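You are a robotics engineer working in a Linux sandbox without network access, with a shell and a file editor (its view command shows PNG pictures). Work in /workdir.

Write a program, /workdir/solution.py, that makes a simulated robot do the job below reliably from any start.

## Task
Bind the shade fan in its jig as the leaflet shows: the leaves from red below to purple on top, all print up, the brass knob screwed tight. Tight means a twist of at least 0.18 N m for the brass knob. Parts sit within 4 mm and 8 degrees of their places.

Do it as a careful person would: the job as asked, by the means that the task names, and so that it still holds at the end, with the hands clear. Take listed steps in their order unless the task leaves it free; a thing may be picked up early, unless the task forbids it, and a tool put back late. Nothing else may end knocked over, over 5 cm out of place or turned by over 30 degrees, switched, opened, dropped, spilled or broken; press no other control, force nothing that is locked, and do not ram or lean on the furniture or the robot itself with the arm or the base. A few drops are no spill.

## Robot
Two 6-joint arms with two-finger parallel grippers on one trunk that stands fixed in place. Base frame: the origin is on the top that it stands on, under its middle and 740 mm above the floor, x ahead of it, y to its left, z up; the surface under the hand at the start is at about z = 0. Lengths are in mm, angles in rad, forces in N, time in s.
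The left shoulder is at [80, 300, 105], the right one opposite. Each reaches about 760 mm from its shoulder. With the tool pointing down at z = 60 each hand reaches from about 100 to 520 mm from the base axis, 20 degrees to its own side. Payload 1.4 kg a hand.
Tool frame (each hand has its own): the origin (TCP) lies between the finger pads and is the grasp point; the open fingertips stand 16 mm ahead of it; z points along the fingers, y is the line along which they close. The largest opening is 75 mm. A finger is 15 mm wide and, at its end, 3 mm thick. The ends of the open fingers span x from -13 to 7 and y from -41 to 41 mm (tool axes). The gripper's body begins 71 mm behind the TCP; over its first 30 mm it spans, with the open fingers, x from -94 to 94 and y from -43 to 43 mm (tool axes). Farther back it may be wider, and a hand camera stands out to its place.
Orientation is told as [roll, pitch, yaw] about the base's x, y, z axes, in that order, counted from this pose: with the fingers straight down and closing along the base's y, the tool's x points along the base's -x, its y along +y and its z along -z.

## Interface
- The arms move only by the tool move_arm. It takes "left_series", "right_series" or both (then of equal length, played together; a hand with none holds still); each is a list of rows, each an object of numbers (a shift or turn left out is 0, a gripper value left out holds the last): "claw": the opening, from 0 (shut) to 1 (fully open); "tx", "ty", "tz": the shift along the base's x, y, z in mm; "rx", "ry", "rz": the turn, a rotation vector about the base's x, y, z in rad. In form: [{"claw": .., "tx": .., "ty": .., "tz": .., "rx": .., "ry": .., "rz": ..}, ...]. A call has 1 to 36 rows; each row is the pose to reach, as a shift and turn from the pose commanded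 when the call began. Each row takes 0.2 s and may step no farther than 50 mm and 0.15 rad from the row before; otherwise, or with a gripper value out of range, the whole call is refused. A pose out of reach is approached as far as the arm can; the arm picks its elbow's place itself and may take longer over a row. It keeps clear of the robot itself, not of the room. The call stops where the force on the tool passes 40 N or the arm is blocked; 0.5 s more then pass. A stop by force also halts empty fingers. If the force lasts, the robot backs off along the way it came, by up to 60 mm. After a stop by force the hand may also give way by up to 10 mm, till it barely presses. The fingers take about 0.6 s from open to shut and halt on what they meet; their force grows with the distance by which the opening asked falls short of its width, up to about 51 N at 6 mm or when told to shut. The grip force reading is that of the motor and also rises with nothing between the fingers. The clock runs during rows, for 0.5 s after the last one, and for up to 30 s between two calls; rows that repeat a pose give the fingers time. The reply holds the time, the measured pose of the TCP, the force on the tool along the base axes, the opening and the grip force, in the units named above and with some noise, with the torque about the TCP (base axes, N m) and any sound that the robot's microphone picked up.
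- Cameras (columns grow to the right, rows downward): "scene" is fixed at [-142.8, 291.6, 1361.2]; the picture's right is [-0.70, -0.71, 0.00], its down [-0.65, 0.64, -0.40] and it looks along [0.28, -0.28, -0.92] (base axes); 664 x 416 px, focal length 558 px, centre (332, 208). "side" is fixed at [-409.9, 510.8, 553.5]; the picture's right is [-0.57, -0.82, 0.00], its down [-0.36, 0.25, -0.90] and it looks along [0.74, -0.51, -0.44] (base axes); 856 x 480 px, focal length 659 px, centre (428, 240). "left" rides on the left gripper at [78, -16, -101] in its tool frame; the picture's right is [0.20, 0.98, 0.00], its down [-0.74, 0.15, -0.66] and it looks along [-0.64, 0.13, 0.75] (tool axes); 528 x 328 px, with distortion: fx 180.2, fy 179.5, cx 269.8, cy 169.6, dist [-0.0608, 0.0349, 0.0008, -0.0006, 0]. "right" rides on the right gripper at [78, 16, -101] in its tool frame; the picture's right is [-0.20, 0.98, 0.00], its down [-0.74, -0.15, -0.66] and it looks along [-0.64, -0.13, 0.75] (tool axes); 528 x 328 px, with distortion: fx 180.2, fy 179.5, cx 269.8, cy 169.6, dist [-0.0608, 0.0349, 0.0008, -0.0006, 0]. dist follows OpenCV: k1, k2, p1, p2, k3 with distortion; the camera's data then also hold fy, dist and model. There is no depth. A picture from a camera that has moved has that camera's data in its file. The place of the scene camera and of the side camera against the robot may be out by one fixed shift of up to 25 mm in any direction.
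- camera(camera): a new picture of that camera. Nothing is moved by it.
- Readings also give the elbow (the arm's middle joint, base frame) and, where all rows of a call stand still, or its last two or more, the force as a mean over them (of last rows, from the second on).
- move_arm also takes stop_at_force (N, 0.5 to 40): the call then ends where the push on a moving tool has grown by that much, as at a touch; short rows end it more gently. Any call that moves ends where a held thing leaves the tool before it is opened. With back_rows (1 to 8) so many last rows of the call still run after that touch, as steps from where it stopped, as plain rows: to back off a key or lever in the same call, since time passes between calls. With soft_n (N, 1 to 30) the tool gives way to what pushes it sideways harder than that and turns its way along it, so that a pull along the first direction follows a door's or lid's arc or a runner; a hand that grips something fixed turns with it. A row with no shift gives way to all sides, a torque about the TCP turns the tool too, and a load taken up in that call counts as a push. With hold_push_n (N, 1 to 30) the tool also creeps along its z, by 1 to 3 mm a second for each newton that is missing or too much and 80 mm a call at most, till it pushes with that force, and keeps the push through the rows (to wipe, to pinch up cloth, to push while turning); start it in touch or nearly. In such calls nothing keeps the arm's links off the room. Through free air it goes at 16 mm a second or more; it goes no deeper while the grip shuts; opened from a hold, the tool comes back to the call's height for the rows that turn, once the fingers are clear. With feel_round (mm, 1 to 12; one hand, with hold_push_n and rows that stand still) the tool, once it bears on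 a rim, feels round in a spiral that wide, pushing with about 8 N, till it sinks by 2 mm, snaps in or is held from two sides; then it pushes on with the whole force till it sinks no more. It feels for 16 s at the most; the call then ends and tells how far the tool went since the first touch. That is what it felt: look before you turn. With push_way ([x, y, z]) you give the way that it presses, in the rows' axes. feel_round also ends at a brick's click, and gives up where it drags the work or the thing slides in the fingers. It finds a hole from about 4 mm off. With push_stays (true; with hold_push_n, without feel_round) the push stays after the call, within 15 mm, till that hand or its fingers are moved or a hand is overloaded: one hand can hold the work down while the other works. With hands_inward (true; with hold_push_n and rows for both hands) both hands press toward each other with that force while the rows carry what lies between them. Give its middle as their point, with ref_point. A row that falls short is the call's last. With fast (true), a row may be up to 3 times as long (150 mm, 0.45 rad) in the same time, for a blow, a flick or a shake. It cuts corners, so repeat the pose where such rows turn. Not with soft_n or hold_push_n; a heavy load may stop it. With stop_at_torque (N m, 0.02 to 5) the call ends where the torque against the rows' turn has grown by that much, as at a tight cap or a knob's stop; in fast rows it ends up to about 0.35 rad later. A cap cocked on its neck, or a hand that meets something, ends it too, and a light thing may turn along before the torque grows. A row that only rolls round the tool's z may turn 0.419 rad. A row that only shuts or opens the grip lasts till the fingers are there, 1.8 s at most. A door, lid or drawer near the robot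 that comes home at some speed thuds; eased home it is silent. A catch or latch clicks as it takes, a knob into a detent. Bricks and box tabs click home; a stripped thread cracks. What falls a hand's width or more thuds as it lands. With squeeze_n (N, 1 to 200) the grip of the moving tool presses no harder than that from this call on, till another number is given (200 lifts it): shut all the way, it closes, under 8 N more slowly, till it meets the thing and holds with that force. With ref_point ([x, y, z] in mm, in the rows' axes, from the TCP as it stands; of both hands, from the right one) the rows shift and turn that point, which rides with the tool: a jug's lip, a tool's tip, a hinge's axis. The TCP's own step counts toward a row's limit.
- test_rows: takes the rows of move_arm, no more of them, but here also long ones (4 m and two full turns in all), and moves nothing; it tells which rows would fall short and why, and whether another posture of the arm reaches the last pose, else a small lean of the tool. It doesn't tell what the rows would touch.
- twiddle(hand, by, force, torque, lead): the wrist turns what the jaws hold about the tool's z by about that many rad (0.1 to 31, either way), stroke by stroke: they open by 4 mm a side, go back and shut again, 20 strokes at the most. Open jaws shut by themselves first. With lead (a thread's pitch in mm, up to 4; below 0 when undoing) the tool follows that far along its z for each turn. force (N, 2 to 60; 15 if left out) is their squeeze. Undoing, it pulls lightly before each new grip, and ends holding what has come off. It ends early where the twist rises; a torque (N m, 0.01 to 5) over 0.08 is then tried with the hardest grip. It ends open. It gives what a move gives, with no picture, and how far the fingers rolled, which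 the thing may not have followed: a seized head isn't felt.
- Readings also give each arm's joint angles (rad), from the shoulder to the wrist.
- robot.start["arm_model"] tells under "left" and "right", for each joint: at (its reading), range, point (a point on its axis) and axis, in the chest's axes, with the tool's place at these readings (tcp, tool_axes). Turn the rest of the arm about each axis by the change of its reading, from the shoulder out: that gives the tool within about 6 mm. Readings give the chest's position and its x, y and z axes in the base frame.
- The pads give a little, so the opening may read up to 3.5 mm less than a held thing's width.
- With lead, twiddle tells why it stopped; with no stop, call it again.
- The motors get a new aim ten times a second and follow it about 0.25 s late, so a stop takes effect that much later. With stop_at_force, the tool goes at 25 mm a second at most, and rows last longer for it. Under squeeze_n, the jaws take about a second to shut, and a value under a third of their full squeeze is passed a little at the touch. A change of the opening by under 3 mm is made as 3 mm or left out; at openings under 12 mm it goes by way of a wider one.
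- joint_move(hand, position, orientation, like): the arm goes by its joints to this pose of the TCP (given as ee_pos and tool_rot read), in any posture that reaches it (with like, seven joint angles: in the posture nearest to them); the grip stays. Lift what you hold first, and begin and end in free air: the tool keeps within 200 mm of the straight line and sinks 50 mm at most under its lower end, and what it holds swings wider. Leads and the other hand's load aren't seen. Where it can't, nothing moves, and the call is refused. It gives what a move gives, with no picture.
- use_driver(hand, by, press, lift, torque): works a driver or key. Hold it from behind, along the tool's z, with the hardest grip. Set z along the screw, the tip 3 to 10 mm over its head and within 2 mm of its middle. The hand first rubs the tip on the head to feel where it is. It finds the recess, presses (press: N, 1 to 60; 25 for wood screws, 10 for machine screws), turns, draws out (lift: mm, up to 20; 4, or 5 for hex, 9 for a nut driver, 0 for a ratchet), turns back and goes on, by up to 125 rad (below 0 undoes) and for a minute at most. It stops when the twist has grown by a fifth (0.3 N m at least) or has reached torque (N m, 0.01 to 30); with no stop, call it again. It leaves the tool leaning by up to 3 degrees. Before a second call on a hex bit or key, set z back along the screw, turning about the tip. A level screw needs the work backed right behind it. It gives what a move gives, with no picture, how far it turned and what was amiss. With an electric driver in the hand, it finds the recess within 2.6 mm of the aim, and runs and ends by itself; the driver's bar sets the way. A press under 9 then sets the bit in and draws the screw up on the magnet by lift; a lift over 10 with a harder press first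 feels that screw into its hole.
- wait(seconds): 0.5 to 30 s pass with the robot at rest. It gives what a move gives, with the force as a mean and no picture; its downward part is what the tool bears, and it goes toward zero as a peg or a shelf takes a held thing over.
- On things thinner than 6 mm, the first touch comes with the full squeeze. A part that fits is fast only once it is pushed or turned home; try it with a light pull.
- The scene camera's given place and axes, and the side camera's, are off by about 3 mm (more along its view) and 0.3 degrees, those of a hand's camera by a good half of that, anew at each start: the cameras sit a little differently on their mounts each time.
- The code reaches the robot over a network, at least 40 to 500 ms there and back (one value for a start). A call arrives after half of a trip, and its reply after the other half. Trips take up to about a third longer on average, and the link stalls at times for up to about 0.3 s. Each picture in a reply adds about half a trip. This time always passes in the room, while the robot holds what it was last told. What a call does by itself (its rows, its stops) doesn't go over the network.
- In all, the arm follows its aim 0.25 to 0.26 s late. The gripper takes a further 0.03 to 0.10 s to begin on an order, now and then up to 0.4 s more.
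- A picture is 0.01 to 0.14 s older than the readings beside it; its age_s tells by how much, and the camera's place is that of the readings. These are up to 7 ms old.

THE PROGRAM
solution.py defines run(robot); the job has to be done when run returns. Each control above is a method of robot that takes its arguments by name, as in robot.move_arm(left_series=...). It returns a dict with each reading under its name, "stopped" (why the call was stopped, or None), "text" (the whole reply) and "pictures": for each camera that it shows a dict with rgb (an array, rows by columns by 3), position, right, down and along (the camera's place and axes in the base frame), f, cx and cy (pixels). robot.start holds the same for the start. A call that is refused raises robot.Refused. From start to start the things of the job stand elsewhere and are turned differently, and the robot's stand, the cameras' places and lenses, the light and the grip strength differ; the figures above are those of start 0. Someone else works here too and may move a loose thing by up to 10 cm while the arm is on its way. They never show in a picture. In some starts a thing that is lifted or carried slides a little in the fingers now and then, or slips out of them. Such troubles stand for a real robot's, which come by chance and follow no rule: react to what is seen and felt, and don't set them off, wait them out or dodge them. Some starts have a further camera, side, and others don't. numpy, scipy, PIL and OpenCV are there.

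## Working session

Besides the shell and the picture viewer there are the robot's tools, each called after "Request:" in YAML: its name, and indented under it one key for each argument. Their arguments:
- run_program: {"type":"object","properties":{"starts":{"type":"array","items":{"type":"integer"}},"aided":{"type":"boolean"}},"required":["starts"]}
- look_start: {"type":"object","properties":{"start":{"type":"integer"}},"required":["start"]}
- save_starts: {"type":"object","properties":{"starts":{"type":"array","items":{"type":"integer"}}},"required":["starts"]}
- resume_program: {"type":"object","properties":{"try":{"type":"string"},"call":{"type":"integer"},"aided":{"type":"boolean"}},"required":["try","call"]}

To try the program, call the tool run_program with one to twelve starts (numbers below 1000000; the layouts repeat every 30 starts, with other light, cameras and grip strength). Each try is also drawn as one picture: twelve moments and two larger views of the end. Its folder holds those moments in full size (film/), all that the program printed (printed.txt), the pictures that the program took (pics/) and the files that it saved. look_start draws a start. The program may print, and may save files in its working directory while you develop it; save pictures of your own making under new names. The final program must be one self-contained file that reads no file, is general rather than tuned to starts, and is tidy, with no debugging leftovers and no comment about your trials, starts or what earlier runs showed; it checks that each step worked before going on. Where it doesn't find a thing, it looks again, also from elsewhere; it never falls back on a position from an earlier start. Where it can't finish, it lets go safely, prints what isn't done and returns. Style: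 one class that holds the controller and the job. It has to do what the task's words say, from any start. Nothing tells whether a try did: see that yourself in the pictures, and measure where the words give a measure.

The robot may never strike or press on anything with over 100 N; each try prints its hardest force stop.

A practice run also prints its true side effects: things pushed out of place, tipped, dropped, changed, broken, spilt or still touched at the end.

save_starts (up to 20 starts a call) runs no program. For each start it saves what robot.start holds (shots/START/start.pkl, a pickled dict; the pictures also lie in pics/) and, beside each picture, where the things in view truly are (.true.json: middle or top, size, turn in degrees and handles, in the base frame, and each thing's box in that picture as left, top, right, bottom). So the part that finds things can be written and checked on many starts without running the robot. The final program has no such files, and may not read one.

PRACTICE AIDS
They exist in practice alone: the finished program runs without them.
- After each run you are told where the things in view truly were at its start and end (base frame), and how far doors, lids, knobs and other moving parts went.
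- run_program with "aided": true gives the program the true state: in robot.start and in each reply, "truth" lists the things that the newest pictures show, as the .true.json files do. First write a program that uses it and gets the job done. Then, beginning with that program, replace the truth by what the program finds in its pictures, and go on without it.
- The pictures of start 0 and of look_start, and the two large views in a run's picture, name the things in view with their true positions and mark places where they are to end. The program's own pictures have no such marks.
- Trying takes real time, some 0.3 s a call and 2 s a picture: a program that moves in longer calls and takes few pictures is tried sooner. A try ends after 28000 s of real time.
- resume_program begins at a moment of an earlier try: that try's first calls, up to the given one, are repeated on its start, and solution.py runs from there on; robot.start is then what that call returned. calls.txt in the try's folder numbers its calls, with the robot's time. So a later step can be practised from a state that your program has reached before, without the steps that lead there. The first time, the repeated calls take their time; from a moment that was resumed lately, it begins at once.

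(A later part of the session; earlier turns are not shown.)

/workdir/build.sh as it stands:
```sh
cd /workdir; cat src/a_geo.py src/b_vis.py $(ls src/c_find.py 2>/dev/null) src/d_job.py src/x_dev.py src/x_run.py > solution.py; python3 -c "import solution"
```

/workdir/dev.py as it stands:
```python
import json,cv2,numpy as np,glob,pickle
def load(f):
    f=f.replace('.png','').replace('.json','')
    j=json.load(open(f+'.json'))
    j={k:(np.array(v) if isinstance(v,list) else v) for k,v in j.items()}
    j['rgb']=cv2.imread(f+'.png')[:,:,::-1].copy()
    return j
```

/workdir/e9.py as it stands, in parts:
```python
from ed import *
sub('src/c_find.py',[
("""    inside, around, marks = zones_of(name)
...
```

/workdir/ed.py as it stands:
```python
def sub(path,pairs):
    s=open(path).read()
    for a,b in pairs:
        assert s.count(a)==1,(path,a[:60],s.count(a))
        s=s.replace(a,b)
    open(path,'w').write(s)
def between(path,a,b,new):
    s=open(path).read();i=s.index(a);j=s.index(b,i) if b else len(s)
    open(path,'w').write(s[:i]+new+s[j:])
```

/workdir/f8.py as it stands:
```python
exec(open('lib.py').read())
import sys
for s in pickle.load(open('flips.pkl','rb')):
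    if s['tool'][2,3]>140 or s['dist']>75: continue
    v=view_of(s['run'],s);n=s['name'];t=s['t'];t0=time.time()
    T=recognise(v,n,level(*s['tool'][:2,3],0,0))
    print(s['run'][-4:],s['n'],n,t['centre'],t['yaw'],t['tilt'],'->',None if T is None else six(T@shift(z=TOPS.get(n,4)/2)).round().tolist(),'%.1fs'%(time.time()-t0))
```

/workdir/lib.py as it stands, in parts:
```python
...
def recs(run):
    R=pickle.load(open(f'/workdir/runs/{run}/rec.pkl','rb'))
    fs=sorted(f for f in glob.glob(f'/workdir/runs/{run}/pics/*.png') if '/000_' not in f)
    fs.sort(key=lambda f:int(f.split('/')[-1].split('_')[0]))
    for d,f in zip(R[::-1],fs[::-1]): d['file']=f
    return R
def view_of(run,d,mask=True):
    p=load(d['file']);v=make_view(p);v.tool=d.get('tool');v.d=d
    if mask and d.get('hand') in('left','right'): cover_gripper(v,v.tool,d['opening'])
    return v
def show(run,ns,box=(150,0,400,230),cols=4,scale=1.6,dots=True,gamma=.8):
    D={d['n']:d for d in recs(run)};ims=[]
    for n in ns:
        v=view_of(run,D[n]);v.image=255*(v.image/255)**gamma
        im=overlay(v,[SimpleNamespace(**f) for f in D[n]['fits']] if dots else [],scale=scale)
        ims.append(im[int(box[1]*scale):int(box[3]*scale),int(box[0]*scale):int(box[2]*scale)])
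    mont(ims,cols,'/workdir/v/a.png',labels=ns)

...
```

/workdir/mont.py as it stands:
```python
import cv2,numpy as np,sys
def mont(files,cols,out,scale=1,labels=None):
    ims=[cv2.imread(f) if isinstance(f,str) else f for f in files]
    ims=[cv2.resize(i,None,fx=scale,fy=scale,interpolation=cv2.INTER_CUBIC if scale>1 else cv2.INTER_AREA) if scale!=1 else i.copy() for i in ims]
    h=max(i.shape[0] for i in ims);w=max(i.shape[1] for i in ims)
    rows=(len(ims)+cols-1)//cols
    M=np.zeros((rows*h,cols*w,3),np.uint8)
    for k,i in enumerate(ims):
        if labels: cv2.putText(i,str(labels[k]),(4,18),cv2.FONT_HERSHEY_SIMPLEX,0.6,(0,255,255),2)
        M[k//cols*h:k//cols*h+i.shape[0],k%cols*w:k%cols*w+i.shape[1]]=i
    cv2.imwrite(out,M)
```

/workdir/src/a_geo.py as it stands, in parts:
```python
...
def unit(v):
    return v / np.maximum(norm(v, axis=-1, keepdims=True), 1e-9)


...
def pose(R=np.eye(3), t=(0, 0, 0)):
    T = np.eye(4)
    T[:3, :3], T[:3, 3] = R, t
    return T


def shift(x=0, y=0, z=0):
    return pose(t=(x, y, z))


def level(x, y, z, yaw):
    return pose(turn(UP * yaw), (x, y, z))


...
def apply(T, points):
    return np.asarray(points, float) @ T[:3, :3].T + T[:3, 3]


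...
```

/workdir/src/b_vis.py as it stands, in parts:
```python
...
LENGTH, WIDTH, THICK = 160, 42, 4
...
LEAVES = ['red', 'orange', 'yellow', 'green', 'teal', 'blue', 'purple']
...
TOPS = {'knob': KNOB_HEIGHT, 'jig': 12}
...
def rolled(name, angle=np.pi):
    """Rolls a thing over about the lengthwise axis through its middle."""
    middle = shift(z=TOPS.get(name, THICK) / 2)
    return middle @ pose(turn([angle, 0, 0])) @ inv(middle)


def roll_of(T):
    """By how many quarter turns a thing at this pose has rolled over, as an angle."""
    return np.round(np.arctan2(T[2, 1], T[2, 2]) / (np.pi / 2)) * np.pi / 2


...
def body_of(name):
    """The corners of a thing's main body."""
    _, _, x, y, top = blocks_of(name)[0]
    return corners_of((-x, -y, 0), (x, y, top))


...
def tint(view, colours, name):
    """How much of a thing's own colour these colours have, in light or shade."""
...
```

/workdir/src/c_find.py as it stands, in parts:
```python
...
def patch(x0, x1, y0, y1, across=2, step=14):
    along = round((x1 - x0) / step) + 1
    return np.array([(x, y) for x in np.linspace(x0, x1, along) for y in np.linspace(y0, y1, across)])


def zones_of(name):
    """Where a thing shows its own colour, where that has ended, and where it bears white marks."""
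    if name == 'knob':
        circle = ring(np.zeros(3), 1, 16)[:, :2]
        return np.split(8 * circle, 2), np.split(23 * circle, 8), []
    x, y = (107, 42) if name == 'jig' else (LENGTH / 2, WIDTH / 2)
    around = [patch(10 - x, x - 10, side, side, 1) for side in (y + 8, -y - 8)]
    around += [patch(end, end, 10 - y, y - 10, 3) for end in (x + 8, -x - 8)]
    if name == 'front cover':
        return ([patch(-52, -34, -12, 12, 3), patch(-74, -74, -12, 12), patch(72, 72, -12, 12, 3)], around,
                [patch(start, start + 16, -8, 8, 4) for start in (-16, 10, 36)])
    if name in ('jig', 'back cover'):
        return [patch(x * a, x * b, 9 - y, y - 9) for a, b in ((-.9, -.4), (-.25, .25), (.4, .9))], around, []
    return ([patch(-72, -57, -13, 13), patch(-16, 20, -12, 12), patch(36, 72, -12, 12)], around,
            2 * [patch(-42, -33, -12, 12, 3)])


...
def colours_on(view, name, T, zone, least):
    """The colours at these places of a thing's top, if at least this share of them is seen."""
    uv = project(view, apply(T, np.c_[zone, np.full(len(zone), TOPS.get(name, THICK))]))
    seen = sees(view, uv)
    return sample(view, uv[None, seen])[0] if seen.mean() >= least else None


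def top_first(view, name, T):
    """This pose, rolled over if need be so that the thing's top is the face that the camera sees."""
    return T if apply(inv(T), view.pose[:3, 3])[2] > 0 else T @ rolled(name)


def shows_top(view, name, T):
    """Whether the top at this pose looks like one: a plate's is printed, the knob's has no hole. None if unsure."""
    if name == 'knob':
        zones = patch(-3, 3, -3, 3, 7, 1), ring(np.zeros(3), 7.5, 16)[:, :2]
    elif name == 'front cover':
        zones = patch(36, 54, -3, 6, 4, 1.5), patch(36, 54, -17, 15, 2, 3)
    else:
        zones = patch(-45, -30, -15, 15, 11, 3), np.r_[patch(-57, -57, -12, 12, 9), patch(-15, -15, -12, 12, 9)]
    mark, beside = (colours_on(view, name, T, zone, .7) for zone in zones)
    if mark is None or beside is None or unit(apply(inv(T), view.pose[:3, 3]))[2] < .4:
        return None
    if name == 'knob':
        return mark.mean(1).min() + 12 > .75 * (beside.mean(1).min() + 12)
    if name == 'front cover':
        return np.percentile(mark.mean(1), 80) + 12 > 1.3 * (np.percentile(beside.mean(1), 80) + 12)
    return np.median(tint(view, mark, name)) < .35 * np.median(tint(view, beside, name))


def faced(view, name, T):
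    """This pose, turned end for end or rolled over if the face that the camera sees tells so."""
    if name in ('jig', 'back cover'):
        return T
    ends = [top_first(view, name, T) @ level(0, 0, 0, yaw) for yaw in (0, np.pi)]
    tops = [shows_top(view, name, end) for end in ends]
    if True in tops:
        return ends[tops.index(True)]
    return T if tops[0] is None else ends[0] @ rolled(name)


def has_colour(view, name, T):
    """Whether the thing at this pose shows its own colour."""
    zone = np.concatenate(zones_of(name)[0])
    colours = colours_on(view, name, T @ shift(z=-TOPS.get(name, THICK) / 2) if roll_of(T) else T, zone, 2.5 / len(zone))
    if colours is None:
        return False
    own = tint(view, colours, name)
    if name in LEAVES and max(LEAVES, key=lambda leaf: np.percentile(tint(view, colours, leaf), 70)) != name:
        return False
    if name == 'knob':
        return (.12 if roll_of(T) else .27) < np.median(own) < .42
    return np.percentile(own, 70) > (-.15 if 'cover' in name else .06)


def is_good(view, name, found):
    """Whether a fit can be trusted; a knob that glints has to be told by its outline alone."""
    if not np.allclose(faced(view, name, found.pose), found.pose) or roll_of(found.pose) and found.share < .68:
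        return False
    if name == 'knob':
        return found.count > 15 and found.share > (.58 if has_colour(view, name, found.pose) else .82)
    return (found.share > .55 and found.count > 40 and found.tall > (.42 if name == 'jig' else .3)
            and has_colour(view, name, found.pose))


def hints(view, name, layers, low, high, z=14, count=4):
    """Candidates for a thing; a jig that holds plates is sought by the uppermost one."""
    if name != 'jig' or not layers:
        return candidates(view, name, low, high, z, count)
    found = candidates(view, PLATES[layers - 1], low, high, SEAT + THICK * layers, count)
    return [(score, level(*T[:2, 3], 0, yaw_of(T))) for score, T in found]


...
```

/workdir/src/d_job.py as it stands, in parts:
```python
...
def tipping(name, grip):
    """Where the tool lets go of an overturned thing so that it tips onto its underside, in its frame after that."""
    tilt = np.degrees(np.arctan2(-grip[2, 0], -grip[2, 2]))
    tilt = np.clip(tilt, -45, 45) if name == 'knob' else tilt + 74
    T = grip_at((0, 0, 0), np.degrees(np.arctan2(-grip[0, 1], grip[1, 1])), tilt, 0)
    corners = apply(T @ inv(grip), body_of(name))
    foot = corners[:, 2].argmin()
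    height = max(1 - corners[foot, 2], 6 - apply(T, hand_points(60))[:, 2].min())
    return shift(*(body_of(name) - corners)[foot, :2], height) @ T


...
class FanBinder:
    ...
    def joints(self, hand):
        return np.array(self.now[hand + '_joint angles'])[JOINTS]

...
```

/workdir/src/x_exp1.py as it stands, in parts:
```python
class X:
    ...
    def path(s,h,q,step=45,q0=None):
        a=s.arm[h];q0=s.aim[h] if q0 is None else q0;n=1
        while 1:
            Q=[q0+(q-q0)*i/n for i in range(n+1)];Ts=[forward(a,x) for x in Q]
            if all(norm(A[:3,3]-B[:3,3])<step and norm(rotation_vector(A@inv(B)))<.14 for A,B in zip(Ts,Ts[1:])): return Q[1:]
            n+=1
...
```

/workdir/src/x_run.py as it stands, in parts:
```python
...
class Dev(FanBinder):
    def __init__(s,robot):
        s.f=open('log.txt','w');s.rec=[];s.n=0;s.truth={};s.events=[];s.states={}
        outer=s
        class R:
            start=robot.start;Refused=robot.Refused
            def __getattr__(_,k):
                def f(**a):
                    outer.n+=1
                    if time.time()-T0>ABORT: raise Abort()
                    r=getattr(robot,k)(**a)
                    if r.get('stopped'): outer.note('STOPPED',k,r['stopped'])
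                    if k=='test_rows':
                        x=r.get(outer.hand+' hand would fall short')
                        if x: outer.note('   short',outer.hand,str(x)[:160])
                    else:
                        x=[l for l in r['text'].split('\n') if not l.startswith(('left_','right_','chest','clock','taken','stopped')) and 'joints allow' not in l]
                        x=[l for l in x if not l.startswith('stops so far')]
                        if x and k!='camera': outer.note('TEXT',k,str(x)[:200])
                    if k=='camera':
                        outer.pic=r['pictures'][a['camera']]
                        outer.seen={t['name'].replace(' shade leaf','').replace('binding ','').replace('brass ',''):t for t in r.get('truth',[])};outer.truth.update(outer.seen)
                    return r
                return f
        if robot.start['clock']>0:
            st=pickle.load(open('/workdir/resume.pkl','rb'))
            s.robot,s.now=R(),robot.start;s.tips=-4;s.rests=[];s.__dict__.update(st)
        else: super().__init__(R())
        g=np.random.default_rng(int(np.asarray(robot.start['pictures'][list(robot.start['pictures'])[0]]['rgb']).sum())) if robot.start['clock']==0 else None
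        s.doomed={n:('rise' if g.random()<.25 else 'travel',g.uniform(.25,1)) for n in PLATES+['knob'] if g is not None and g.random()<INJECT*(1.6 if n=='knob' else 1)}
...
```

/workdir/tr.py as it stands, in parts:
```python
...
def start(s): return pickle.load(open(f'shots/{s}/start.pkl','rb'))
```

View /workdir/v/a.png

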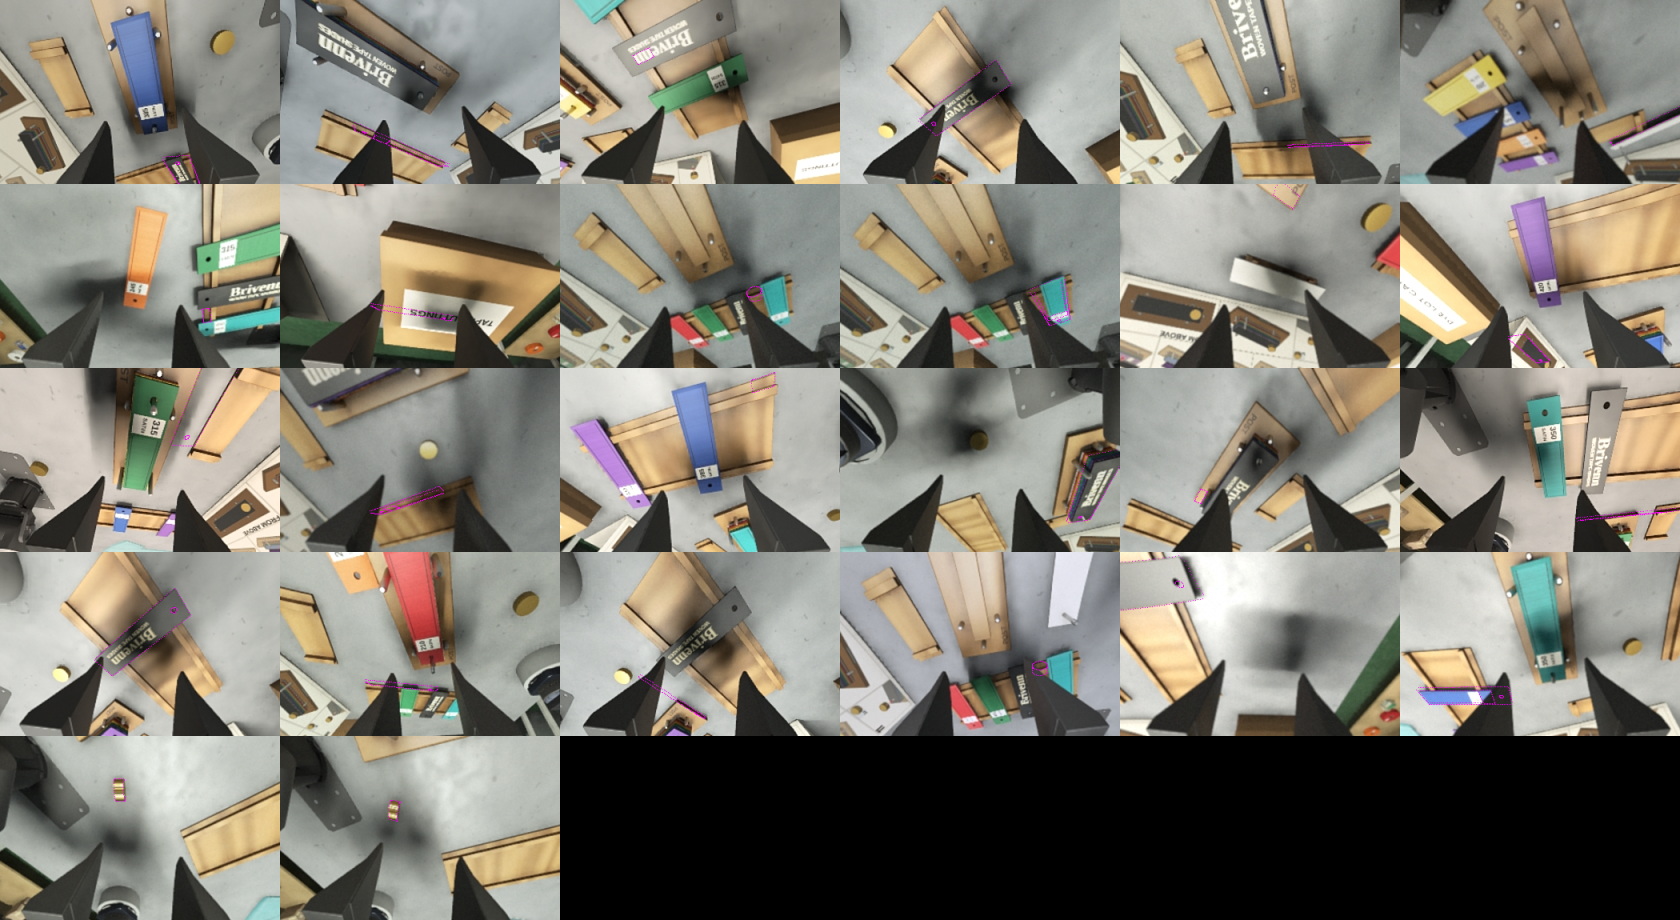

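```bash
cd /workdir && cat > e10.py <<'E'
from ed import *
between('src/c_find.py','def top_first(','def shows_top(','''def elevation(view, T):
    """The sine of the angle at which the camera stands above a thing's plane."""
    return unit(apply(inv(T), view.pose[:3, 3]))[2]


''')
between('src/c_find.py','def faced(','def hints(','''def faced(view, name, T):
    """This pose, turned end for end or rolled over if the face that the camera sees tells so."""
    front = T if elevation(view, T) > 0 else T @ rolled(name)
    if name in ('jig', 'back cover') or shows_top(view, name, front) is None:
        return T
    ends = [front @ level(0, 0, 0, yaw) for yaw in (0, np.pi)]
    return next((end for end in ends if shows_top(view, name, end)), front @ rolled(name))


def has_colour(view, name, T):
    """Whether the thing at this pose shows its own colour; the knob's knurled side does so only in streaks."""
    zone, depth = np.concatenate(zones_of(name)[0]), TOPS.get(name, THICK) / 2 * bool(roll_of(T))
    colours = colours_on(view, name, T @ shift(z=-depth), zone, 2.5 / len(zone))
    if colours is None:
        return False
    own = tint(view, colours, name)
    if name in LEAVES and max(LEAVES, key=lambda leaf: np.percentile(tint(view, colours, leaf), 70)) != name:
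        return False
    if name == 'knob':
        return .1 < np.median(own) < .42 and (own.max() if depth else np.median(own)) > .27
    return np.percentile(own, 70) > (-.15 if 'cover' in name else .06)


def is_good(view, name, found):
    """Whether a fit can be trusted; a knob that glints has to be told by its outline alone."""
    T = found.pose
    if T[2, 2] < .9 and found.share < .68 or not np.allclose(faced(view, name, T), T):
        return False
    if name == 'knob':
        return found.count > 15 and (found.share > .58 and has_colour(view, name, T)
                                     or found.share > .82 and abs(T[2, 2]) > .9)
    return (found.share > .55 and found.count > 40 and found.tall > (.42 if name == 'jig' else .3)
            and abs(elevation(view, T)) > .3 and has_colour(view, name, T))


''')
sub('src/c_find.py',[("unit(apply(inv(T), view.pose[:3, 3]))[2] < .4:","elevation(view, T) < .4:")])
E
python3 e10.py; python3 f8.py | awk '{print}' | grep -c None;  python3 f8.py | grep None; python3 - <<'E'
exec(open('/workdir/lib.py').read())
# elevation of jig / back cover fits in normal runs
A={'jig':[],'back cover':[]}
for run in sorted(os.path.basename(p) for p in glob.glob('runs/028_*')+glob.glob('runs/030_*')):
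    for d in recs(run):
        for f in d['fits']:
            if f['name'] in A and f['share']>.55 and f['name']!=d['load']:
                A[f['name']].append(unit(apply(inv(f['pose']),d['pose'][:3,3]))[2])
for k,a in A.items(): print(k,len(a),np.percentile(a,[0,.1,1,5,50]).round(2).tolist())
E
```

```text
2
2113 71 knob [220.0, 150.0, 7.0] 25.0 180 -> None 2.0s
2014 761 front cover [208.0, 102.0, 16.0] -79.0 180 -> None 7.0s
jig 5102 [0.6, 0.62, 0.67, 0.76, 0.92]
back cover 485 [0.54, 0.54, 0.58, 0.64, 0.93]
```

```bash
cd /workdir && sed -i 's/if ok and name!=.knob. and not roll_of(T)/if ok and name!="knob" and not roll_of(T)/' f11.py; export OMP_NUM_THREADS=1 OPENBLAS_NUM_THREADS=1; (python3 f11.py 1 400 > o1.txt &  python3 f11.py 3 400 > o2.txt; wait); cat o1.txt o2.txt
```

```text
028_start37 422 front cover [221.0, 10.0, 80.0, 17.0, 4.0, 98.0] 0.68 52 ([212.0, 104.0, 16.0], -76.0, 0)
028_start27 17 front cover [561.0, 419.0, 34.0, 0.0, 2.0, 94.0] 0.60 79 ([232.0, 160.0, 16.0], -89.0, 0)
030_start2012 36 knob [226.0, -42.0, 16.0, 95.0, 0.0, 94.0] 0.73 20 ([31.0, -157.0, 7.0], 154.0, 0)
030_start2012 36 teal [221.0, -42.0, 62.0, -8.0, -14.0, -81.0] 0.59 74 ([210.0, 26.0, 16.0], -87.0, 0)
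028_start34 429 front cover [560.0, -221.0, 14.0, -7.0, -10.0, -96.0] 0.57 88 ([241.0, 99.0, 16.0], -82.0, 0)
030_start2028 378 front cover [370.0, -52.0, -4.0, 13.0, -1.0, 91.0] 0.60 67 ([261.0, 152.0, 16.0], -100.0, 0)
[(('front cover', 'FALSE'), 4), (('front cover', 'none'), 17), (('front cover', 'ok'), 13), (('knob', 'FALSE'), 1), (('knob', 'none'), 49), (('knob', 'ok'), 18), (('leaf', 'FALSE'), 1), (('leaf', 'none'), 29), (('leaf', 'ok'), 4)]
028_start35 261 front cover [201.0, 21.0, 28.0, 4.0, -5.0, -99.0] 0.83 147 ([215.0, 65.0, 16.0], -98.0, 0)
028_start27 1019 front cover [114.0, -40.0, -12.0, -2.0, 1.0, -174.0] 0.70 128 ([197.0, -35.0, 55.0], -172.0, 0)
[(('front cover', 'FALSE'), 2), (('front cover', 'missed'), 1), (('front cover', 'none'), 24), (('front cover', 'ok'), 6), (('knob', 'none'), 40), (('knob', 'ok'), 26), (('leaf', 'none'), 32), (('leaf', 'ok'), 1)]
```

```bash
cd /workdir && python3 - <<'E'
exec(open('/workdir/lib.py').read())
S=pickle.load(open('faces.pkl','rb'));U=[];K=[]
for s in S:
    v=view_of(s['run'],s)
    (U if shows_top(v,s['name'],s['T']) is None else K).append((round(float(s['share']),2),s['name'][:5],s['run'][-4:],s['n']))
print(sorted(U)[:12]);print(sorted(K)[:12])
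E
```

```text
[(0.65, 'front', '2010', 677), (0.67, 'front', '2010', 622), (0.69, 'front', 'rt25', 413), (0.72, 'front', 'rt25', 456), (0.73, 'front', 'rt35', 501), (0.74, 'front', '2017', 792), (0.75, 'front', '2026', 552), (0.76, 'front', '2015', 441), (0.77, 'front', '2012', 1048), (0.78, 'front', '2015', 361), (0.78, 'front', '2028', 868), (0.78, 'front', 'rt59', 374)]
[(0.52, 'yello', '2113', 82), (0.54, 'yello', '2014', 322), (0.55, 'front', '2025', 608), (0.55, 'front', 'rt28', 481), (0.56, 'front', '2023', 582), (0.56, 'knob', 'rt37', 692), (0.57, 'purpl', '2025', 518), (0.57, 'yello', 'rt28', 222), (0.58, 'front', '2015', 411), (0.59, 'front', '2015', 396), (0.59, 'front', 'rt25', 401), (0.59, 'green', '2025', 354)]
```

```bash
cd /workdir && cat > e11.py <<'E'
from ed import *
sub('src/c_find.py',[
("""    if name == 'knob':
        zones = patch(-3""","""    if name in ('jig', 'back cover'):
        return True
    if name == 'knob':
        zones = patch(-3"""),
("    if name in ('jig', 'back cover') or shows_top(view, name, front) is None:","    if shows_top(view, name, front) is None:"),
("""    if T[2, 2] < .9 and found.share < .68 or not np.allclose(faced(view, name, T), T):
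""","""    upright = T[2, 2] > .9 and shows_top(view, name, T)
    if not upright and (found.share < .66 or not np.allclose(faced(view, name, T), T)):
"""),
])
sub('src/d_job.py',[("shift(*(body_of(name) - corners)[foot, :2], height) @ T","shift(*(body_of(name) * (.6, 1, 1) - corners)[foot, :2], height) @ T"),
("""so that it tips onto its underside, in its frame after that.\"\"\"
""","""so that it tips onto its underside, in its frame after that.

    It stands on its lower end then, and slides on that way a little as it falls.\"\"\"
""")])
sub('src/x_run.py',[("st=pickle.load(open('/workdir/resume.pkl','rb'))","st=min(pickle.load(open('/workdir/resume.pkl','rb')),key=lambda c:abs(c[0]-robot.start['clock']))[1]")])
E
python3 e11.py; sh build.sh; for r in 2014 2023 2020; do echo == $r; grep -E "BEGIN|TROUBLE|INJECTED|PUT" runs/030_start$r/log.txt | cut -c1-150 | tail -$([ $r = 2020 ] && echo 60 || echo 5) | head -7; done; python3 f8.py | grep None
```

```text
== 2014
662 894 BEGIN purple
703 945 BEGIN front cover
727 981 TROUBLE front cover RuntimeError('the arm stopped: stopped in row 6 (left hand): the held thing left the tool; the commanded pose is now the m
734 997 BEGIN front cover
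833 1251 TROUBLE front cover LookupError('the front cover is nowhere to be seen') @ ['locate', 'locate']
== 2023
572 861 BEGIN knob
617 921 INJECTED knob travel 4 21 [143.5 147.2 135.8 178.4   0.  176.5]
617 921 TROUBLE knob RuntimeError('injected slip') @ ['start_knob', 'thread', 'thread', 'approach', 'travel', 'move', 'move', 'play']
623 928 BEGIN knob
722 1150 TROUBLE knob LookupError('the knob is nowhere to be seen') @ ['locate', 'locate']
== 2020
6 29 BEGIN back cover
17 39 TROUBLE back cover RuntimeError('the back cover is not where it was') @ ['take', 'take', 'refind']
23 45 BEGIN back cover
58 100 BEGIN red
95 151 BEGIN orange
128 199 PUT orange [ 387.1 -389.1   15.5    1.     0.6  -73.4]
128 199 BEGIN orange
2113 71 knob [220.0, 150.0, 7.0] 25.0 180 -> None 1.3s
2014 761 front cover [208.0, 102.0, 16.0] -79.0 180 -> None 4.6s
```

```bash
cd /workdir && for p in 2014:734 2023:623 2020:259; do r=${p%:*}; n=${p#*:}; grep -E "^ *($((n-2))|$((n-1))|$n|$((n+1)))\b" runs/030_start$r/calls.txt | cut -c1-100; done; grep -E "^(25[0-9]|2[6-9][0-9]) " runs/030_start2020/log.txt | grep -v "  fit" | cut -c1-190 | head -24
```

```text
732 991.4 s test_rows
733 997.0 s move_arm
734 997.0 s camera
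735 1002.7 s move_arm
621 925.3 s test_rows
622 928.2 s move_arm
623 928.5 s camera
624 928.9 s test_rows
257 368.2 s move_arm
258 369.3 s move_arm
259 369.4 s camera
260 369.6 s test_rows
250 358   watch orange [-2.3  2.6  3.5] [-1.   2.4 69.7  1.1  0.7  0.3] held [  5.3  -0.9  15.6 179.7  14.8  -0.6] [1.1, -0.7, -0.1] 
252 361   watch orange [-0.8  0.6  4.5] [ 0.5  0.4 70.9  0.6  0.5  0.3] held [  5.3  -0.8  15.5 179.7  14.9  -0.5] [-0.2, 0.0, -0.5] 
253 363   DIP 12.03 [0.4, -0.5, -1.1]
254 363   watch orange [-1.  -0.5 -7.7] [ 0.3 -1.  60.7 -1.4 -1.3  0.1] held [  5.2  -0.8  15.5 179.7  14.8  -0.6] [0.4, -0.5, -1.1] 
254 363   TOUCH [-0.3  0.1] [-1.  -0.5 -7.7] 78.83 78.80
254 363 THREADED orange 12
259 369 CHECK orange [ 0.  -0.2 28.9 -0.2  0.  -0.1] TRUE [244.0, -134.0, 32.0] -83.0 tilt 0 z [30.0, 34.0]
259 369 BEGIN yellow
263 377 LOCATED yellow right [ 248.8 -440.    15.2   -0.     0.1  -72.5] TRUE [247.0, -434.0, 16.0] -68.0 tilt 0 z [14.0, 18.0]
264 377 PLAN yellow right [-20.   0.  11. 180.   0. 180.] False
272 387   DIP 7 [-0.4, 0.5, 0.0]
273 389 TOOK yellow 41.20 [ 0.9 -0.   0.9  0.4  0.3  0.2]
283 404 TEXT move_arm ["right hand out of reach, approached as far as the arm can: row 1 (row 1: the arm would meet the robot's body; short by 3.0 mm and 0.0 rad)"]
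283 405 TROUBLE yellow RuntimeError('the arm stopped: out of reach') @ ['put_down', 'put_down', 'let_go', 'rise', 'move', 'move', 'play', 'play']
286 407 TEXT move_arm ["right hand out of reach, approached as far as the arm can: row 1 (row 1: the arm would meet the robot's body; short by 11.0 mm and 0.0 rad)"]
286 408 TROUBLE recover RuntimeError('the arm stopped: out of reach')
289 410 TEXT move_arm ["right hand out of reach, approached as far as the arm can: row 1 (row 1: the arm would meet the robot's body; short by 12.0 mm and 0.0 rad)"]
289 411 TROUBLE recover RuntimeError('the arm stopped: out of reach')
292 413 TEXT move_arm ["right hand out of reach, approached as far as the arm can: row 1 (row 1: the arm would meet the robot's body; short by 11.0 mm and 0.0 rad)"]
292 414 TROUBLE recover RuntimeError('the arm stopped: out of reach')
295 416 TEXT move_arm ["right hand out of reach, approached as far as the arm can: row 1 (row 1: the arm would meet the robot's body; short by 12.0 mm and 0.0 rad)"]
295 417 TROUBLE recover RuntimeError('the arm stopped: out of reach')
298 419 TEXT move_arm ["right hand out of reach, approached as far as the arm can: row 1 (row 1: the arm would meet the robot's body; short by 12.0 mm and 0.0 rad)"]
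298 420 TROUBLE recover RuntimeError('the arm stopped: out of reach')
```

```bash
cd /workdir && python3 - <<'E'
import pickle,numpy as np
from types import SimpleNamespace
out=[]
for r,n,c in ((2014,734,997.),(2023,623,928.2),(2020,259,404.5)):
    st=pickle.load(open(f'runs/030_start{r}/states.pkl','rb'))[n]
    if r==2020: st['hand']='right';st['aims']['right']=None;st['parked']={'left'} if 'left' in st['parked'] else set();print(st['parked'])
    out.append((c,st))
pickle.dump(out,open('resume.pkl','wb'))
from ed import *
sub('src/x_run.py',[("s.__dict__.update(st)\n","s.__dict__.update(st)\n            s.aims={h:s.joints(h) if q is None else q for h,q in s.aims.items()}\n")])
E
grep -E "^ *(28[1-4])\b" runs/030_start2020/calls.txt; sh build.sh
```

```text
{'left'}
281 403.1 s move_arm
282 404.3 s move_arm
283 405.1 s move_arm
284 406.1 s move_arm
```

Request:
resume_program:
  try: "030_start2023"
  call: 622
  aided: true

```text
start 2023: the program ran to its end; ended at 1368 s after 222 calls; force stops 0; side effects: none; picture: runs/032_start2023/film.png
truly, at the start (base frame, mm): binding jig middle [255.0, 295.0, 32.0], turned 172.0 degrees; back cover middle [454.0, 350.0, 29.0], turned -81.0 degrees; red shade leaf middle [348.0, 483.0, 16.0], turned -83.0 degrees; orange shade leaf middle [381.0, 21.0, 16.0], turned -91.0 degrees; yellow shade leaf middle [234.0, 27.0, 16.0], turned -90.0 degrees; green shade leaf middle [275.0, 473.0, 16.0], turned -81.0 degrees; teal shade leaf middle [128.0, 453.0, 16.0], turned -80.0 degrees; blue shade leaf middle [308.0, 24.0, 16.0], turned -95.0 degrees; purple shade leaf middle [455.0, 18.0, 16.0], turned -93.0 degrees; front cover middle [202.0, 463.0, 16.0], turned -84.0 degrees; brass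 knob middle [96.0, 136.0, 7.0], turned -103.0 degrees; leaf rest middle [238.0, 468.0, 7.0], turned -82.0 degrees; teal t-shirt middle [429.0, -450.0, 2.0], its own corners (two of the hem, then the upper outer ends) [[660.0, -617.0, 2.0], [660.0, -284.0, 2.0], [314.0, -198.0, 3.0], [314.0, -702.0, 3.0]], the middle of its top edge [226.0, -450.0, 2.0], 100% lying open; dye lot cards box middle [615.0, -65.0, 30.0], turned -90.0 degrees; leaf rest middle [344.0, 23.0, 7.0], turned -92.0 degrees; tape cuttings box middle [575.0, 735.0, 35.0], turned -90.0 degrees
truly, at the end (base frame, mm): binding jig middle [255.0, 295.0, 32.0], turned 173.0 degrees; back cover middle [255.0, 295.0, 44.0], turned 172.0 degrees; red shade leaf middle [255.0, 295.0, 28.0], turned 172.0 degrees; orange shade leaf middle [255.0, 295.0, 32.0], turned 172.0 degrees; yellow shade leaf middle [255.0, 295.0, 36.0], turned 172.0 degrees; green shade leaf middle [254.0, 295.0, 40.0], turned 172.0 degrees; teal shade leaf middle [255.0, 295.0, 44.0], turned 171.0 degrees; blue shade leaf middle [255.0, 295.0, 48.0], turned 171.0 degrees; purple shade leaf middle [254.0, 295.0, 52.0], turned 171.0 degrees; front cover middle [255.0, 295.0, 56.0], turned 171.0 degrees; brass knob middle [319.0, 286.0, 64.0], turned -173.0 degrees; leaf rest middle [239.0, 468.0, 7.0], turned -82.0 degrees; teal t-shirt middle [429.0, -450.0, 2.0], its own corners (two of the hem, then the upper outer ends) [[660.0, -617.0, 2.0], [660.0, -284.0, 2.0], [314.0, -198.0, 3.0], [314.0, -702.0, 3.0]], the middle of its top edge [226.0, -450.0, 2.0], 100% lying open
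solution.py:1781: UserWarning: Gimbal lock detected. Setting third angle to zero since it is not possible to uniquely determine all angles.
  g,d=super().plan(name);s.note('PLAN',name,s.hand,g,d);return g,d
layers 9 wall 1137 cpu 8 ['put knob'] 1
```

```bash
cd /workdir; grep -v "  fit\|  watch\|twist\|  DIP\|END" runs/032_start2023/log.txt | cut -c1-190 | head -16
```

```text
0 928 BEGIN knob
6 940 LOCATED knob left [142.8 192.7  15.1  91.3   0.   65.1] TRUE [154.0, 200.0, 14.0] 59.0 tilt 90 z [-1.0, 29.0]
7 940 PLAN knob left [ 0.  10.   6.5 90.  90.   0. ] False
16 955 TOOK knob 27.40 [ 2.2  0.   2.4 -0.5  1.1  0.1]
26 969 PUT knob [240. 180.   0.   0.   0. 120.]
26 969 BEGIN knob
29 973 LOCATED knob left [236.4 166.5  -6.9  -1.3   2.1 120. ] TRUE [236.0, 177.0, 7.0] 121.0 tilt 0 z [0.0, 13.0]
31 973 PLAN knob left [  0.   0.  16. 180.   0. -30.] True
56 1000 STROKE 21 [array([0., 0., 0.]), array([-2.3, -3.2,  0.9]), array([-5. , -5.1,  1. ]), array([-8.1, -5.8,  0.2]), array([-11.5,  -5.3,  -1.4])]
56 1000   post [-62.6   0.3  67. ]
65 1017    OFF [  0. -26. -18.  16.  -1.  -3.]  ['take', 'dip', 'dip']
66 1019 TOOK knob 26.40 [-1.7  0.  -3.7  0.1 -0.   0.1]
77 1039    OFF [  2. -35.  -4.   6.   0.   1.]  ['touch', 'dip', 'dip']
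78 1039   TOUCH [7.  0.4] [6.7 0.7 0.3] 83.26 83.50
88 1052   TOUCH [0.2 0.4] [-0.9  0.4 -3. ] 80.71 80.80
88 1052 THREADED knob 20
```

Request:
resume_program:
  try: "030_start2020"
  call: 283
  aided: true

```text
start 2020: the program ran to its end; ended at 1621 s after 776 calls; force stops 0; side effects: none; picture: runs/033_start2020/film.png
truly, at the start (base frame, mm): binding jig middle [248.0, -133.0, 32.0], turned -80.0 degrees; back cover middle [378.0, -131.0, 30.0], turned 76.0 degrees; red shade leaf middle [384.0, 94.0, 16.0], turned -109.0 degrees; orange shade leaf middle [387.0, -384.0, 16.0], turned -69.0 degrees; yellow shade leaf middle [247.0, -434.0, 16.0], turned -68.0 degrees; green shade leaf middle [313.0, 116.0, 16.0], turned -107.0 degrees; teal shade leaf middle [172.0, 161.0, 16.0], turned -106.0 degrees; blue shade leaf middle [317.0, -409.0, 16.0], turned -73.0 degrees; purple shade leaf middle [456.0, -359.0, 16.0], turned -71.0 degrees; front cover middle [243.0, 138.0, 16.0], turned -110.0 degrees; brass knob middle [100.0, -133.0, 7.0], turned -164.0 degrees; leaf rest middle [352.0, -396.0, 7.0], turned -70.0 degrees; tape cuttings box middle [575.0, 335.0, 35.0], turned -90.0 degrees; cover rest middle [429.0, -118.0, 7.0], turned -108.0 degrees; leaf rest middle [278.0, 127.0, 7.0], turned -108.0 degrees; dye lot cards box middle [615.0, -465.0, 30.0], turned -90.0 degrees
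truly, at the end (base frame, mm): binding jig middle [244.0, -133.0, 32.0], turned -83.0 degrees; back cover middle [244.0, -134.0, 44.0], turned -84.0 degrees; red shade leaf middle [245.0, -134.0, 28.0], turned -83.0 degrees; orange shade leaf middle [245.0, -134.0, 32.0], turned -84.0 degrees; yellow shade leaf middle [244.0, -135.0, 36.0], turned -83.0 degrees; green shade leaf middle [245.0, -135.0, 40.0], turned -83.0 degrees; teal shade leaf middle [245.0, -135.0, 44.0], turned -83.0 degrees; blue shade leaf middle [244.0, -134.0, 48.0], turned -83.0 degrees; purple shade leaf middle [244.0, -134.0, 52.0], turned -83.0 degrees; front cover middle [244.0, -135.0, 56.0], turned -83.0 degrees; brass knob middle [237.0, -71.0, 64.0], turned -71.0 degrees; leaf rest middle [352.0, -397.0, 7.0], turned -70.0 degrees
layers 9 wall 2817 cpu 35 ['yellow:  stopped: out of reach', 'yellow: gers missed the yellow', 'yellow: gers missed the yellow', 'yellow: gers missed the yellow', 'yellow: gers missed the yellow', 'yellow: gers missed the yellow', 'yellow: gers missed the yellow', 'yellow: gers missed the yellow', 'yellow: gers missed the yellow'] 10
```

```bash
cd /workdir; grep -v "  fit\|  watch\|twist\|END" runs/033_start2020/log.txt | cut -c1-200 | head -48
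```

```text
0 405 BEGIN yellow
1 405    short right row 1, 2, 3, 4 (row 1: the arm would meet the robot's body; short by 113.0 mm and 0.122 rad; another posture of the arm reaches the last pose)
2 405    short right row 1, 2, 3, 4 (row 1: the arm would meet the robot's body; short by 113.0 mm and 0.122 rad; another posture of the arm reaches the last pose)
3 405    short right row 1, 2, 3, 4 (row 1: the arm would meet the robot's body; short by 113.0 mm and 0.122 rad; another posture of the arm reaches the last pose)
4 405    short right row 1, 2, 3, 4 (row 1: the arm would meet the robot's body; short by 113.0 mm and 0.122 rad; another posture of the arm reaches the last pose)
5 405    short right row 1, 2, 3 (row 1: the arm would meet the robot's body; short by 113.0 mm and 0.122 rad; another posture of the arm reaches the last pose)
6 405    short right row 1, 2, 3, 4 (row 1: the arm would meet the robot's body; short by 113.0 mm and 0.122 rad; another posture of the arm reaches the last pose)
7 405    short right row 1, 2, 3 (row 1: the arm would meet the robot's body; short by 113.0 mm and 0.122 rad; another posture of the arm reaches the last pose)
8 405 TEXT move_arm ["right hand out of reach, approached as far as the arm can: row 1 (row 1: the arm would meet the robot's body; short by 10.0 mm and 0.0 rad)"]
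8 407 TROUBLE yellow RuntimeError('the arm stopped: out of reach') @ ['locate', 'locate', 'guesses', 'park', 'travel', 'rise', 'move', 'move', 'play', 'play']
11 409    short right row 1, 2, 3 (row 1: the arm would meet the robot's body; short by 9.0 mm and 0.0 rad; another posture of the arm reaches the last pose)
17 416 LOCATED jig right [ 243.8 -129.9    1.7    1.5    0.5  -86.6] TRUE [245.0, -133.0, 32.0] -83.0 tilt 0 z [0.0, 64.0]
17 416 BEGIN yellow
25 434 LOCATED yellow right [ 185.3 -257.9   -1.8    0.9    1.   105.4] TRUE [182.0, -260.0, 2.0] 109.0 tilt 0 z [0.0, 4.0]
26 434    short right row 9 (row 9: the arm would meet the robot's body; short by 4.0 mm and 0.0 rad; another posture of the arm reaches the last pose)
27 434    short right row 13, 14, 15, 16, 17 (row 13: the arm would meet the robot's body; short by 56.0 mm and 0.14 rad; another posture of the arm reaches the last pose)
28 434    short right row 8, 11 (row 8: the arm would meet the robot's body; short by 39.0 mm and 0.035 rad; another posture of the arm reaches the last pose)
30 434 PLAN yellow right [  0.4   0.   10.9 180.  -10.   -0. ] True
36 446   post [-62.5  -1.3  67. ]
43 460    OFF [ 31.  -5. -18.  15.   3.  28.]  ['take', 'take', 'go']
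46 464    OFF [ -1. -27. -37.  22.  -6.  -0.]  ['take', 'dip', 'dip']
46 464   DIP 10 [-2.0, -7.2, 14.4]
47 467 TROUBLE yellow RuntimeError('the fingers missed the yellow') @ ['take', 'take']
54 475 LOCATED jig right [ 246.3 -130.1    0.7    1.6    0.6  -86.6] TRUE [245.0, -133.0, 32.0] -83.0 tilt 0 z [0.0, 64.0]
54 475 BEGIN yellow
57 478 LOCATED yellow right [ 186.8 -252.9    0.7    1.6    0.8  105.6] TRUE [187.0, -256.0, 2.0] 110.0 tilt 0 z [0.0, 4.0]
59 478 PLAN yellow right [  0.4   0.   10.9 180.  -10.   -0. ] True
65 485   post [-62.3  -1.3  67. ]
75 504    OFF [ -4. -26. -38.  25.  -3.  -5.]  ['take', 'dip', 'dip']
75 504   DIP 10 [-2.1, -6.8, 15.5]
76 506 TROUBLE yellow RuntimeError('the fingers missed the yellow') @ ['take', 'take']
83 518 LOCATED jig right [ 243.1 -129.9    3.     1.     0.8  -86.5] TRUE [244.0, -133.0, 32.0] -83.0 tilt 0 z [0.0, 64.0]
83 518 BEGIN yellow
86 526 LOCATED yellow right [ 188.8 -255.8   -1.1   -2.7    1.3  106. ] TRUE [187.0, -256.0, 2.0] 110.0 tilt 0 z [0.0, 4.0]
88 526 PLAN yellow right [  0.4   0.   10.9 180.  -10.   -0. ] True
91 536    OFF [ -7. -26.  26.  -3.   6.  -5.]  ['survey', 'survey', 'go']
94 538   post [-62.4  -1.4  67. ]
104 556    OFF [ -7. -39. -30.  22.  -9.  -8.]  ['take', 'dip', 'dip']
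104 556   DIP 10 [-4.3, -7.1, 18.2]
105 558 TROUBLE yellow RuntimeError('the fingers missed the yellow') @ ['take', 'take']
111 570    OFF [-13. -12.  30. -16.  -7.  -0.]  ['locate', 'hover', 'travel']
112 570 LOCATED jig right [ 244.6 -130.     0.6    1.5    0.4  -86.6] TRUE [244.0, -133.0, 32.0] -83.0 tilt 0 z [0.0, 64.0]
112 570 BEGIN yellow
115 573 LOCATED yellow right [ 186.1 -253.4   -0.2   -2.    -0.5  105.5] TRUE [187.0, -256.0, 2.0] 110.0 tilt 0 z [0.0, 4.0]
118 576 PLAN yellow right [  2.8  -0.   11.  180.    5.   -0. ] True
121 580    OFF [-18. -12.  25. -10.  -5. -16.]  ['survey', 'survey', 'go']
124 582   post [-62.5  -1.2  67. ]
125 583    OFF [-10.   7.  26. -26.  -1.  -5.]  ['take', 'travel', 'rise']
```

```bash
cd /workdir && grep -E "PLAN|TROUBLE|TOOK|DIP" runs/033_start2020/log.txt | cut -c1-120 | sed -n 10,40p; grep -E "^(3[7-9]|4[0-7]) " runs/033_start2020/log.txt | grep "fit" | cut -c1-170 | tail -3; python3 - <<'E'
exec(open('/workdir/lib.py').read())
show('033_start2020',[d['n'] for d in recs('033_start2020') if 38<d['n']<46 or 68<d['n']<75],box=(0,0,528,328),cols=2,scale=1.4,dots=False)
E
```

```text
105 558 TROUBLE yellow RuntimeError('the fingers missed the yellow') @ ['take', 'take']
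118 576 PLAN yellow right [  2.8  -0.   11.  180.    5.   -0. ] True
133 599   DIP 10 [-4.6, -3.3, 22.9]
134 601 TROUBLE yellow RuntimeError('the fingers missed the yellow') @ ['take', 'take']
149 614 PLAN yellow right [  5.1  -0.   10.5 180.   20.   -0. ] True
165 642   DIP 10 [-4.1, -1.5, 19.0]
166 645 TROUBLE yellow RuntimeError('the fingers missed the yellow') @ ['take', 'take']
180 664 PLAN yellow right [  2.8  -0.   11.  180.    5.   -0. ] True
195 686   DIP 10 [-4.4, -4.2, 22.0]
196 689 TROUBLE yellow RuntimeError('the fingers missed the yellow') @ ['take', 'take']
210 705 PLAN yellow right [  5.1  -0.   10.5 180.   20.   -0. ] True
226 734   DIP 10 [-4.4, -2.0, 17.8]
227 737 TROUBLE yellow RuntimeError('the fingers missed the yellow') @ ['take', 'take']
241 756 PLAN yellow right [  2.8  -0.   11.  180.    5.   -0. ] True
256 779   DIP 10 [-4.4, -3.9, 21.3]
257 782 TROUBLE yellow RuntimeError('the fingers missed the yellow') @ ['take', 'take']
271 794 PLAN yellow right [  5.1  -0.   10.5 180.   20.   -0. ] True
289 824   DIP 10 [-2.3, -0.8, 8.3]
290 826 TOOK yellow 40.90 [-7.2  0.3 -3.9  2.2 -1.8 -1. ]
300 843   DIP 10.20 [0.4, 0.1, 0.6]
314 866 PLAN green left [-22.3   0.   10.7 180.   15.  180. ] True
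329 884   DIP 7 [-0.5, 0.6, 0.1]
330 886 TOOK green 41.20 [-1.2 -0.  -2.2 -0.3 -0.3 -0.1]
343 905   DIP 11.44 [-0.4, 2.4, 0.2]
355 915 PLAN teal left [-21.6   0.   10.9 180.   10.  180. ] True
370 936   DIP 7 [-0.3, 0.7, -1.5]
371 937 TOOK teal 41.20 [-0.6 -0.  -0.6  0.2 -0.1  0.3]
388 961   DIP 10.09 [0.2, 2.2, -0.6]
396 971   DIP 11.74 [-1.6, 3.1, -0.8]
409 992 PLAN blue right [-20.   0.  11. 180.   0. 180.] False
417 1002   DIP 7 [-0.8, 1.5, 0.6]
40 456       fit yellow [ 183.9 -262.5    0.2   -0.7    0.6  105. ] d [-4.1  2.7  1.9 -1.5 -0.4 -0.4] 207 0.89 1.00
40 456       fit yellow [ 183.9 -262.5    0.3   -0.9    0.5  105. ] d [ 0.  -0.   0.  -0.2 -0.  -0. ] 207 0.89 1.00
44 460       fit yellow [ 183.8 -263.7    0.6   -0.8   -0.1  105. ] d [-1.2  0.4  0.3  0.1 -0.6  0. ] 215 0.90 1.00
```

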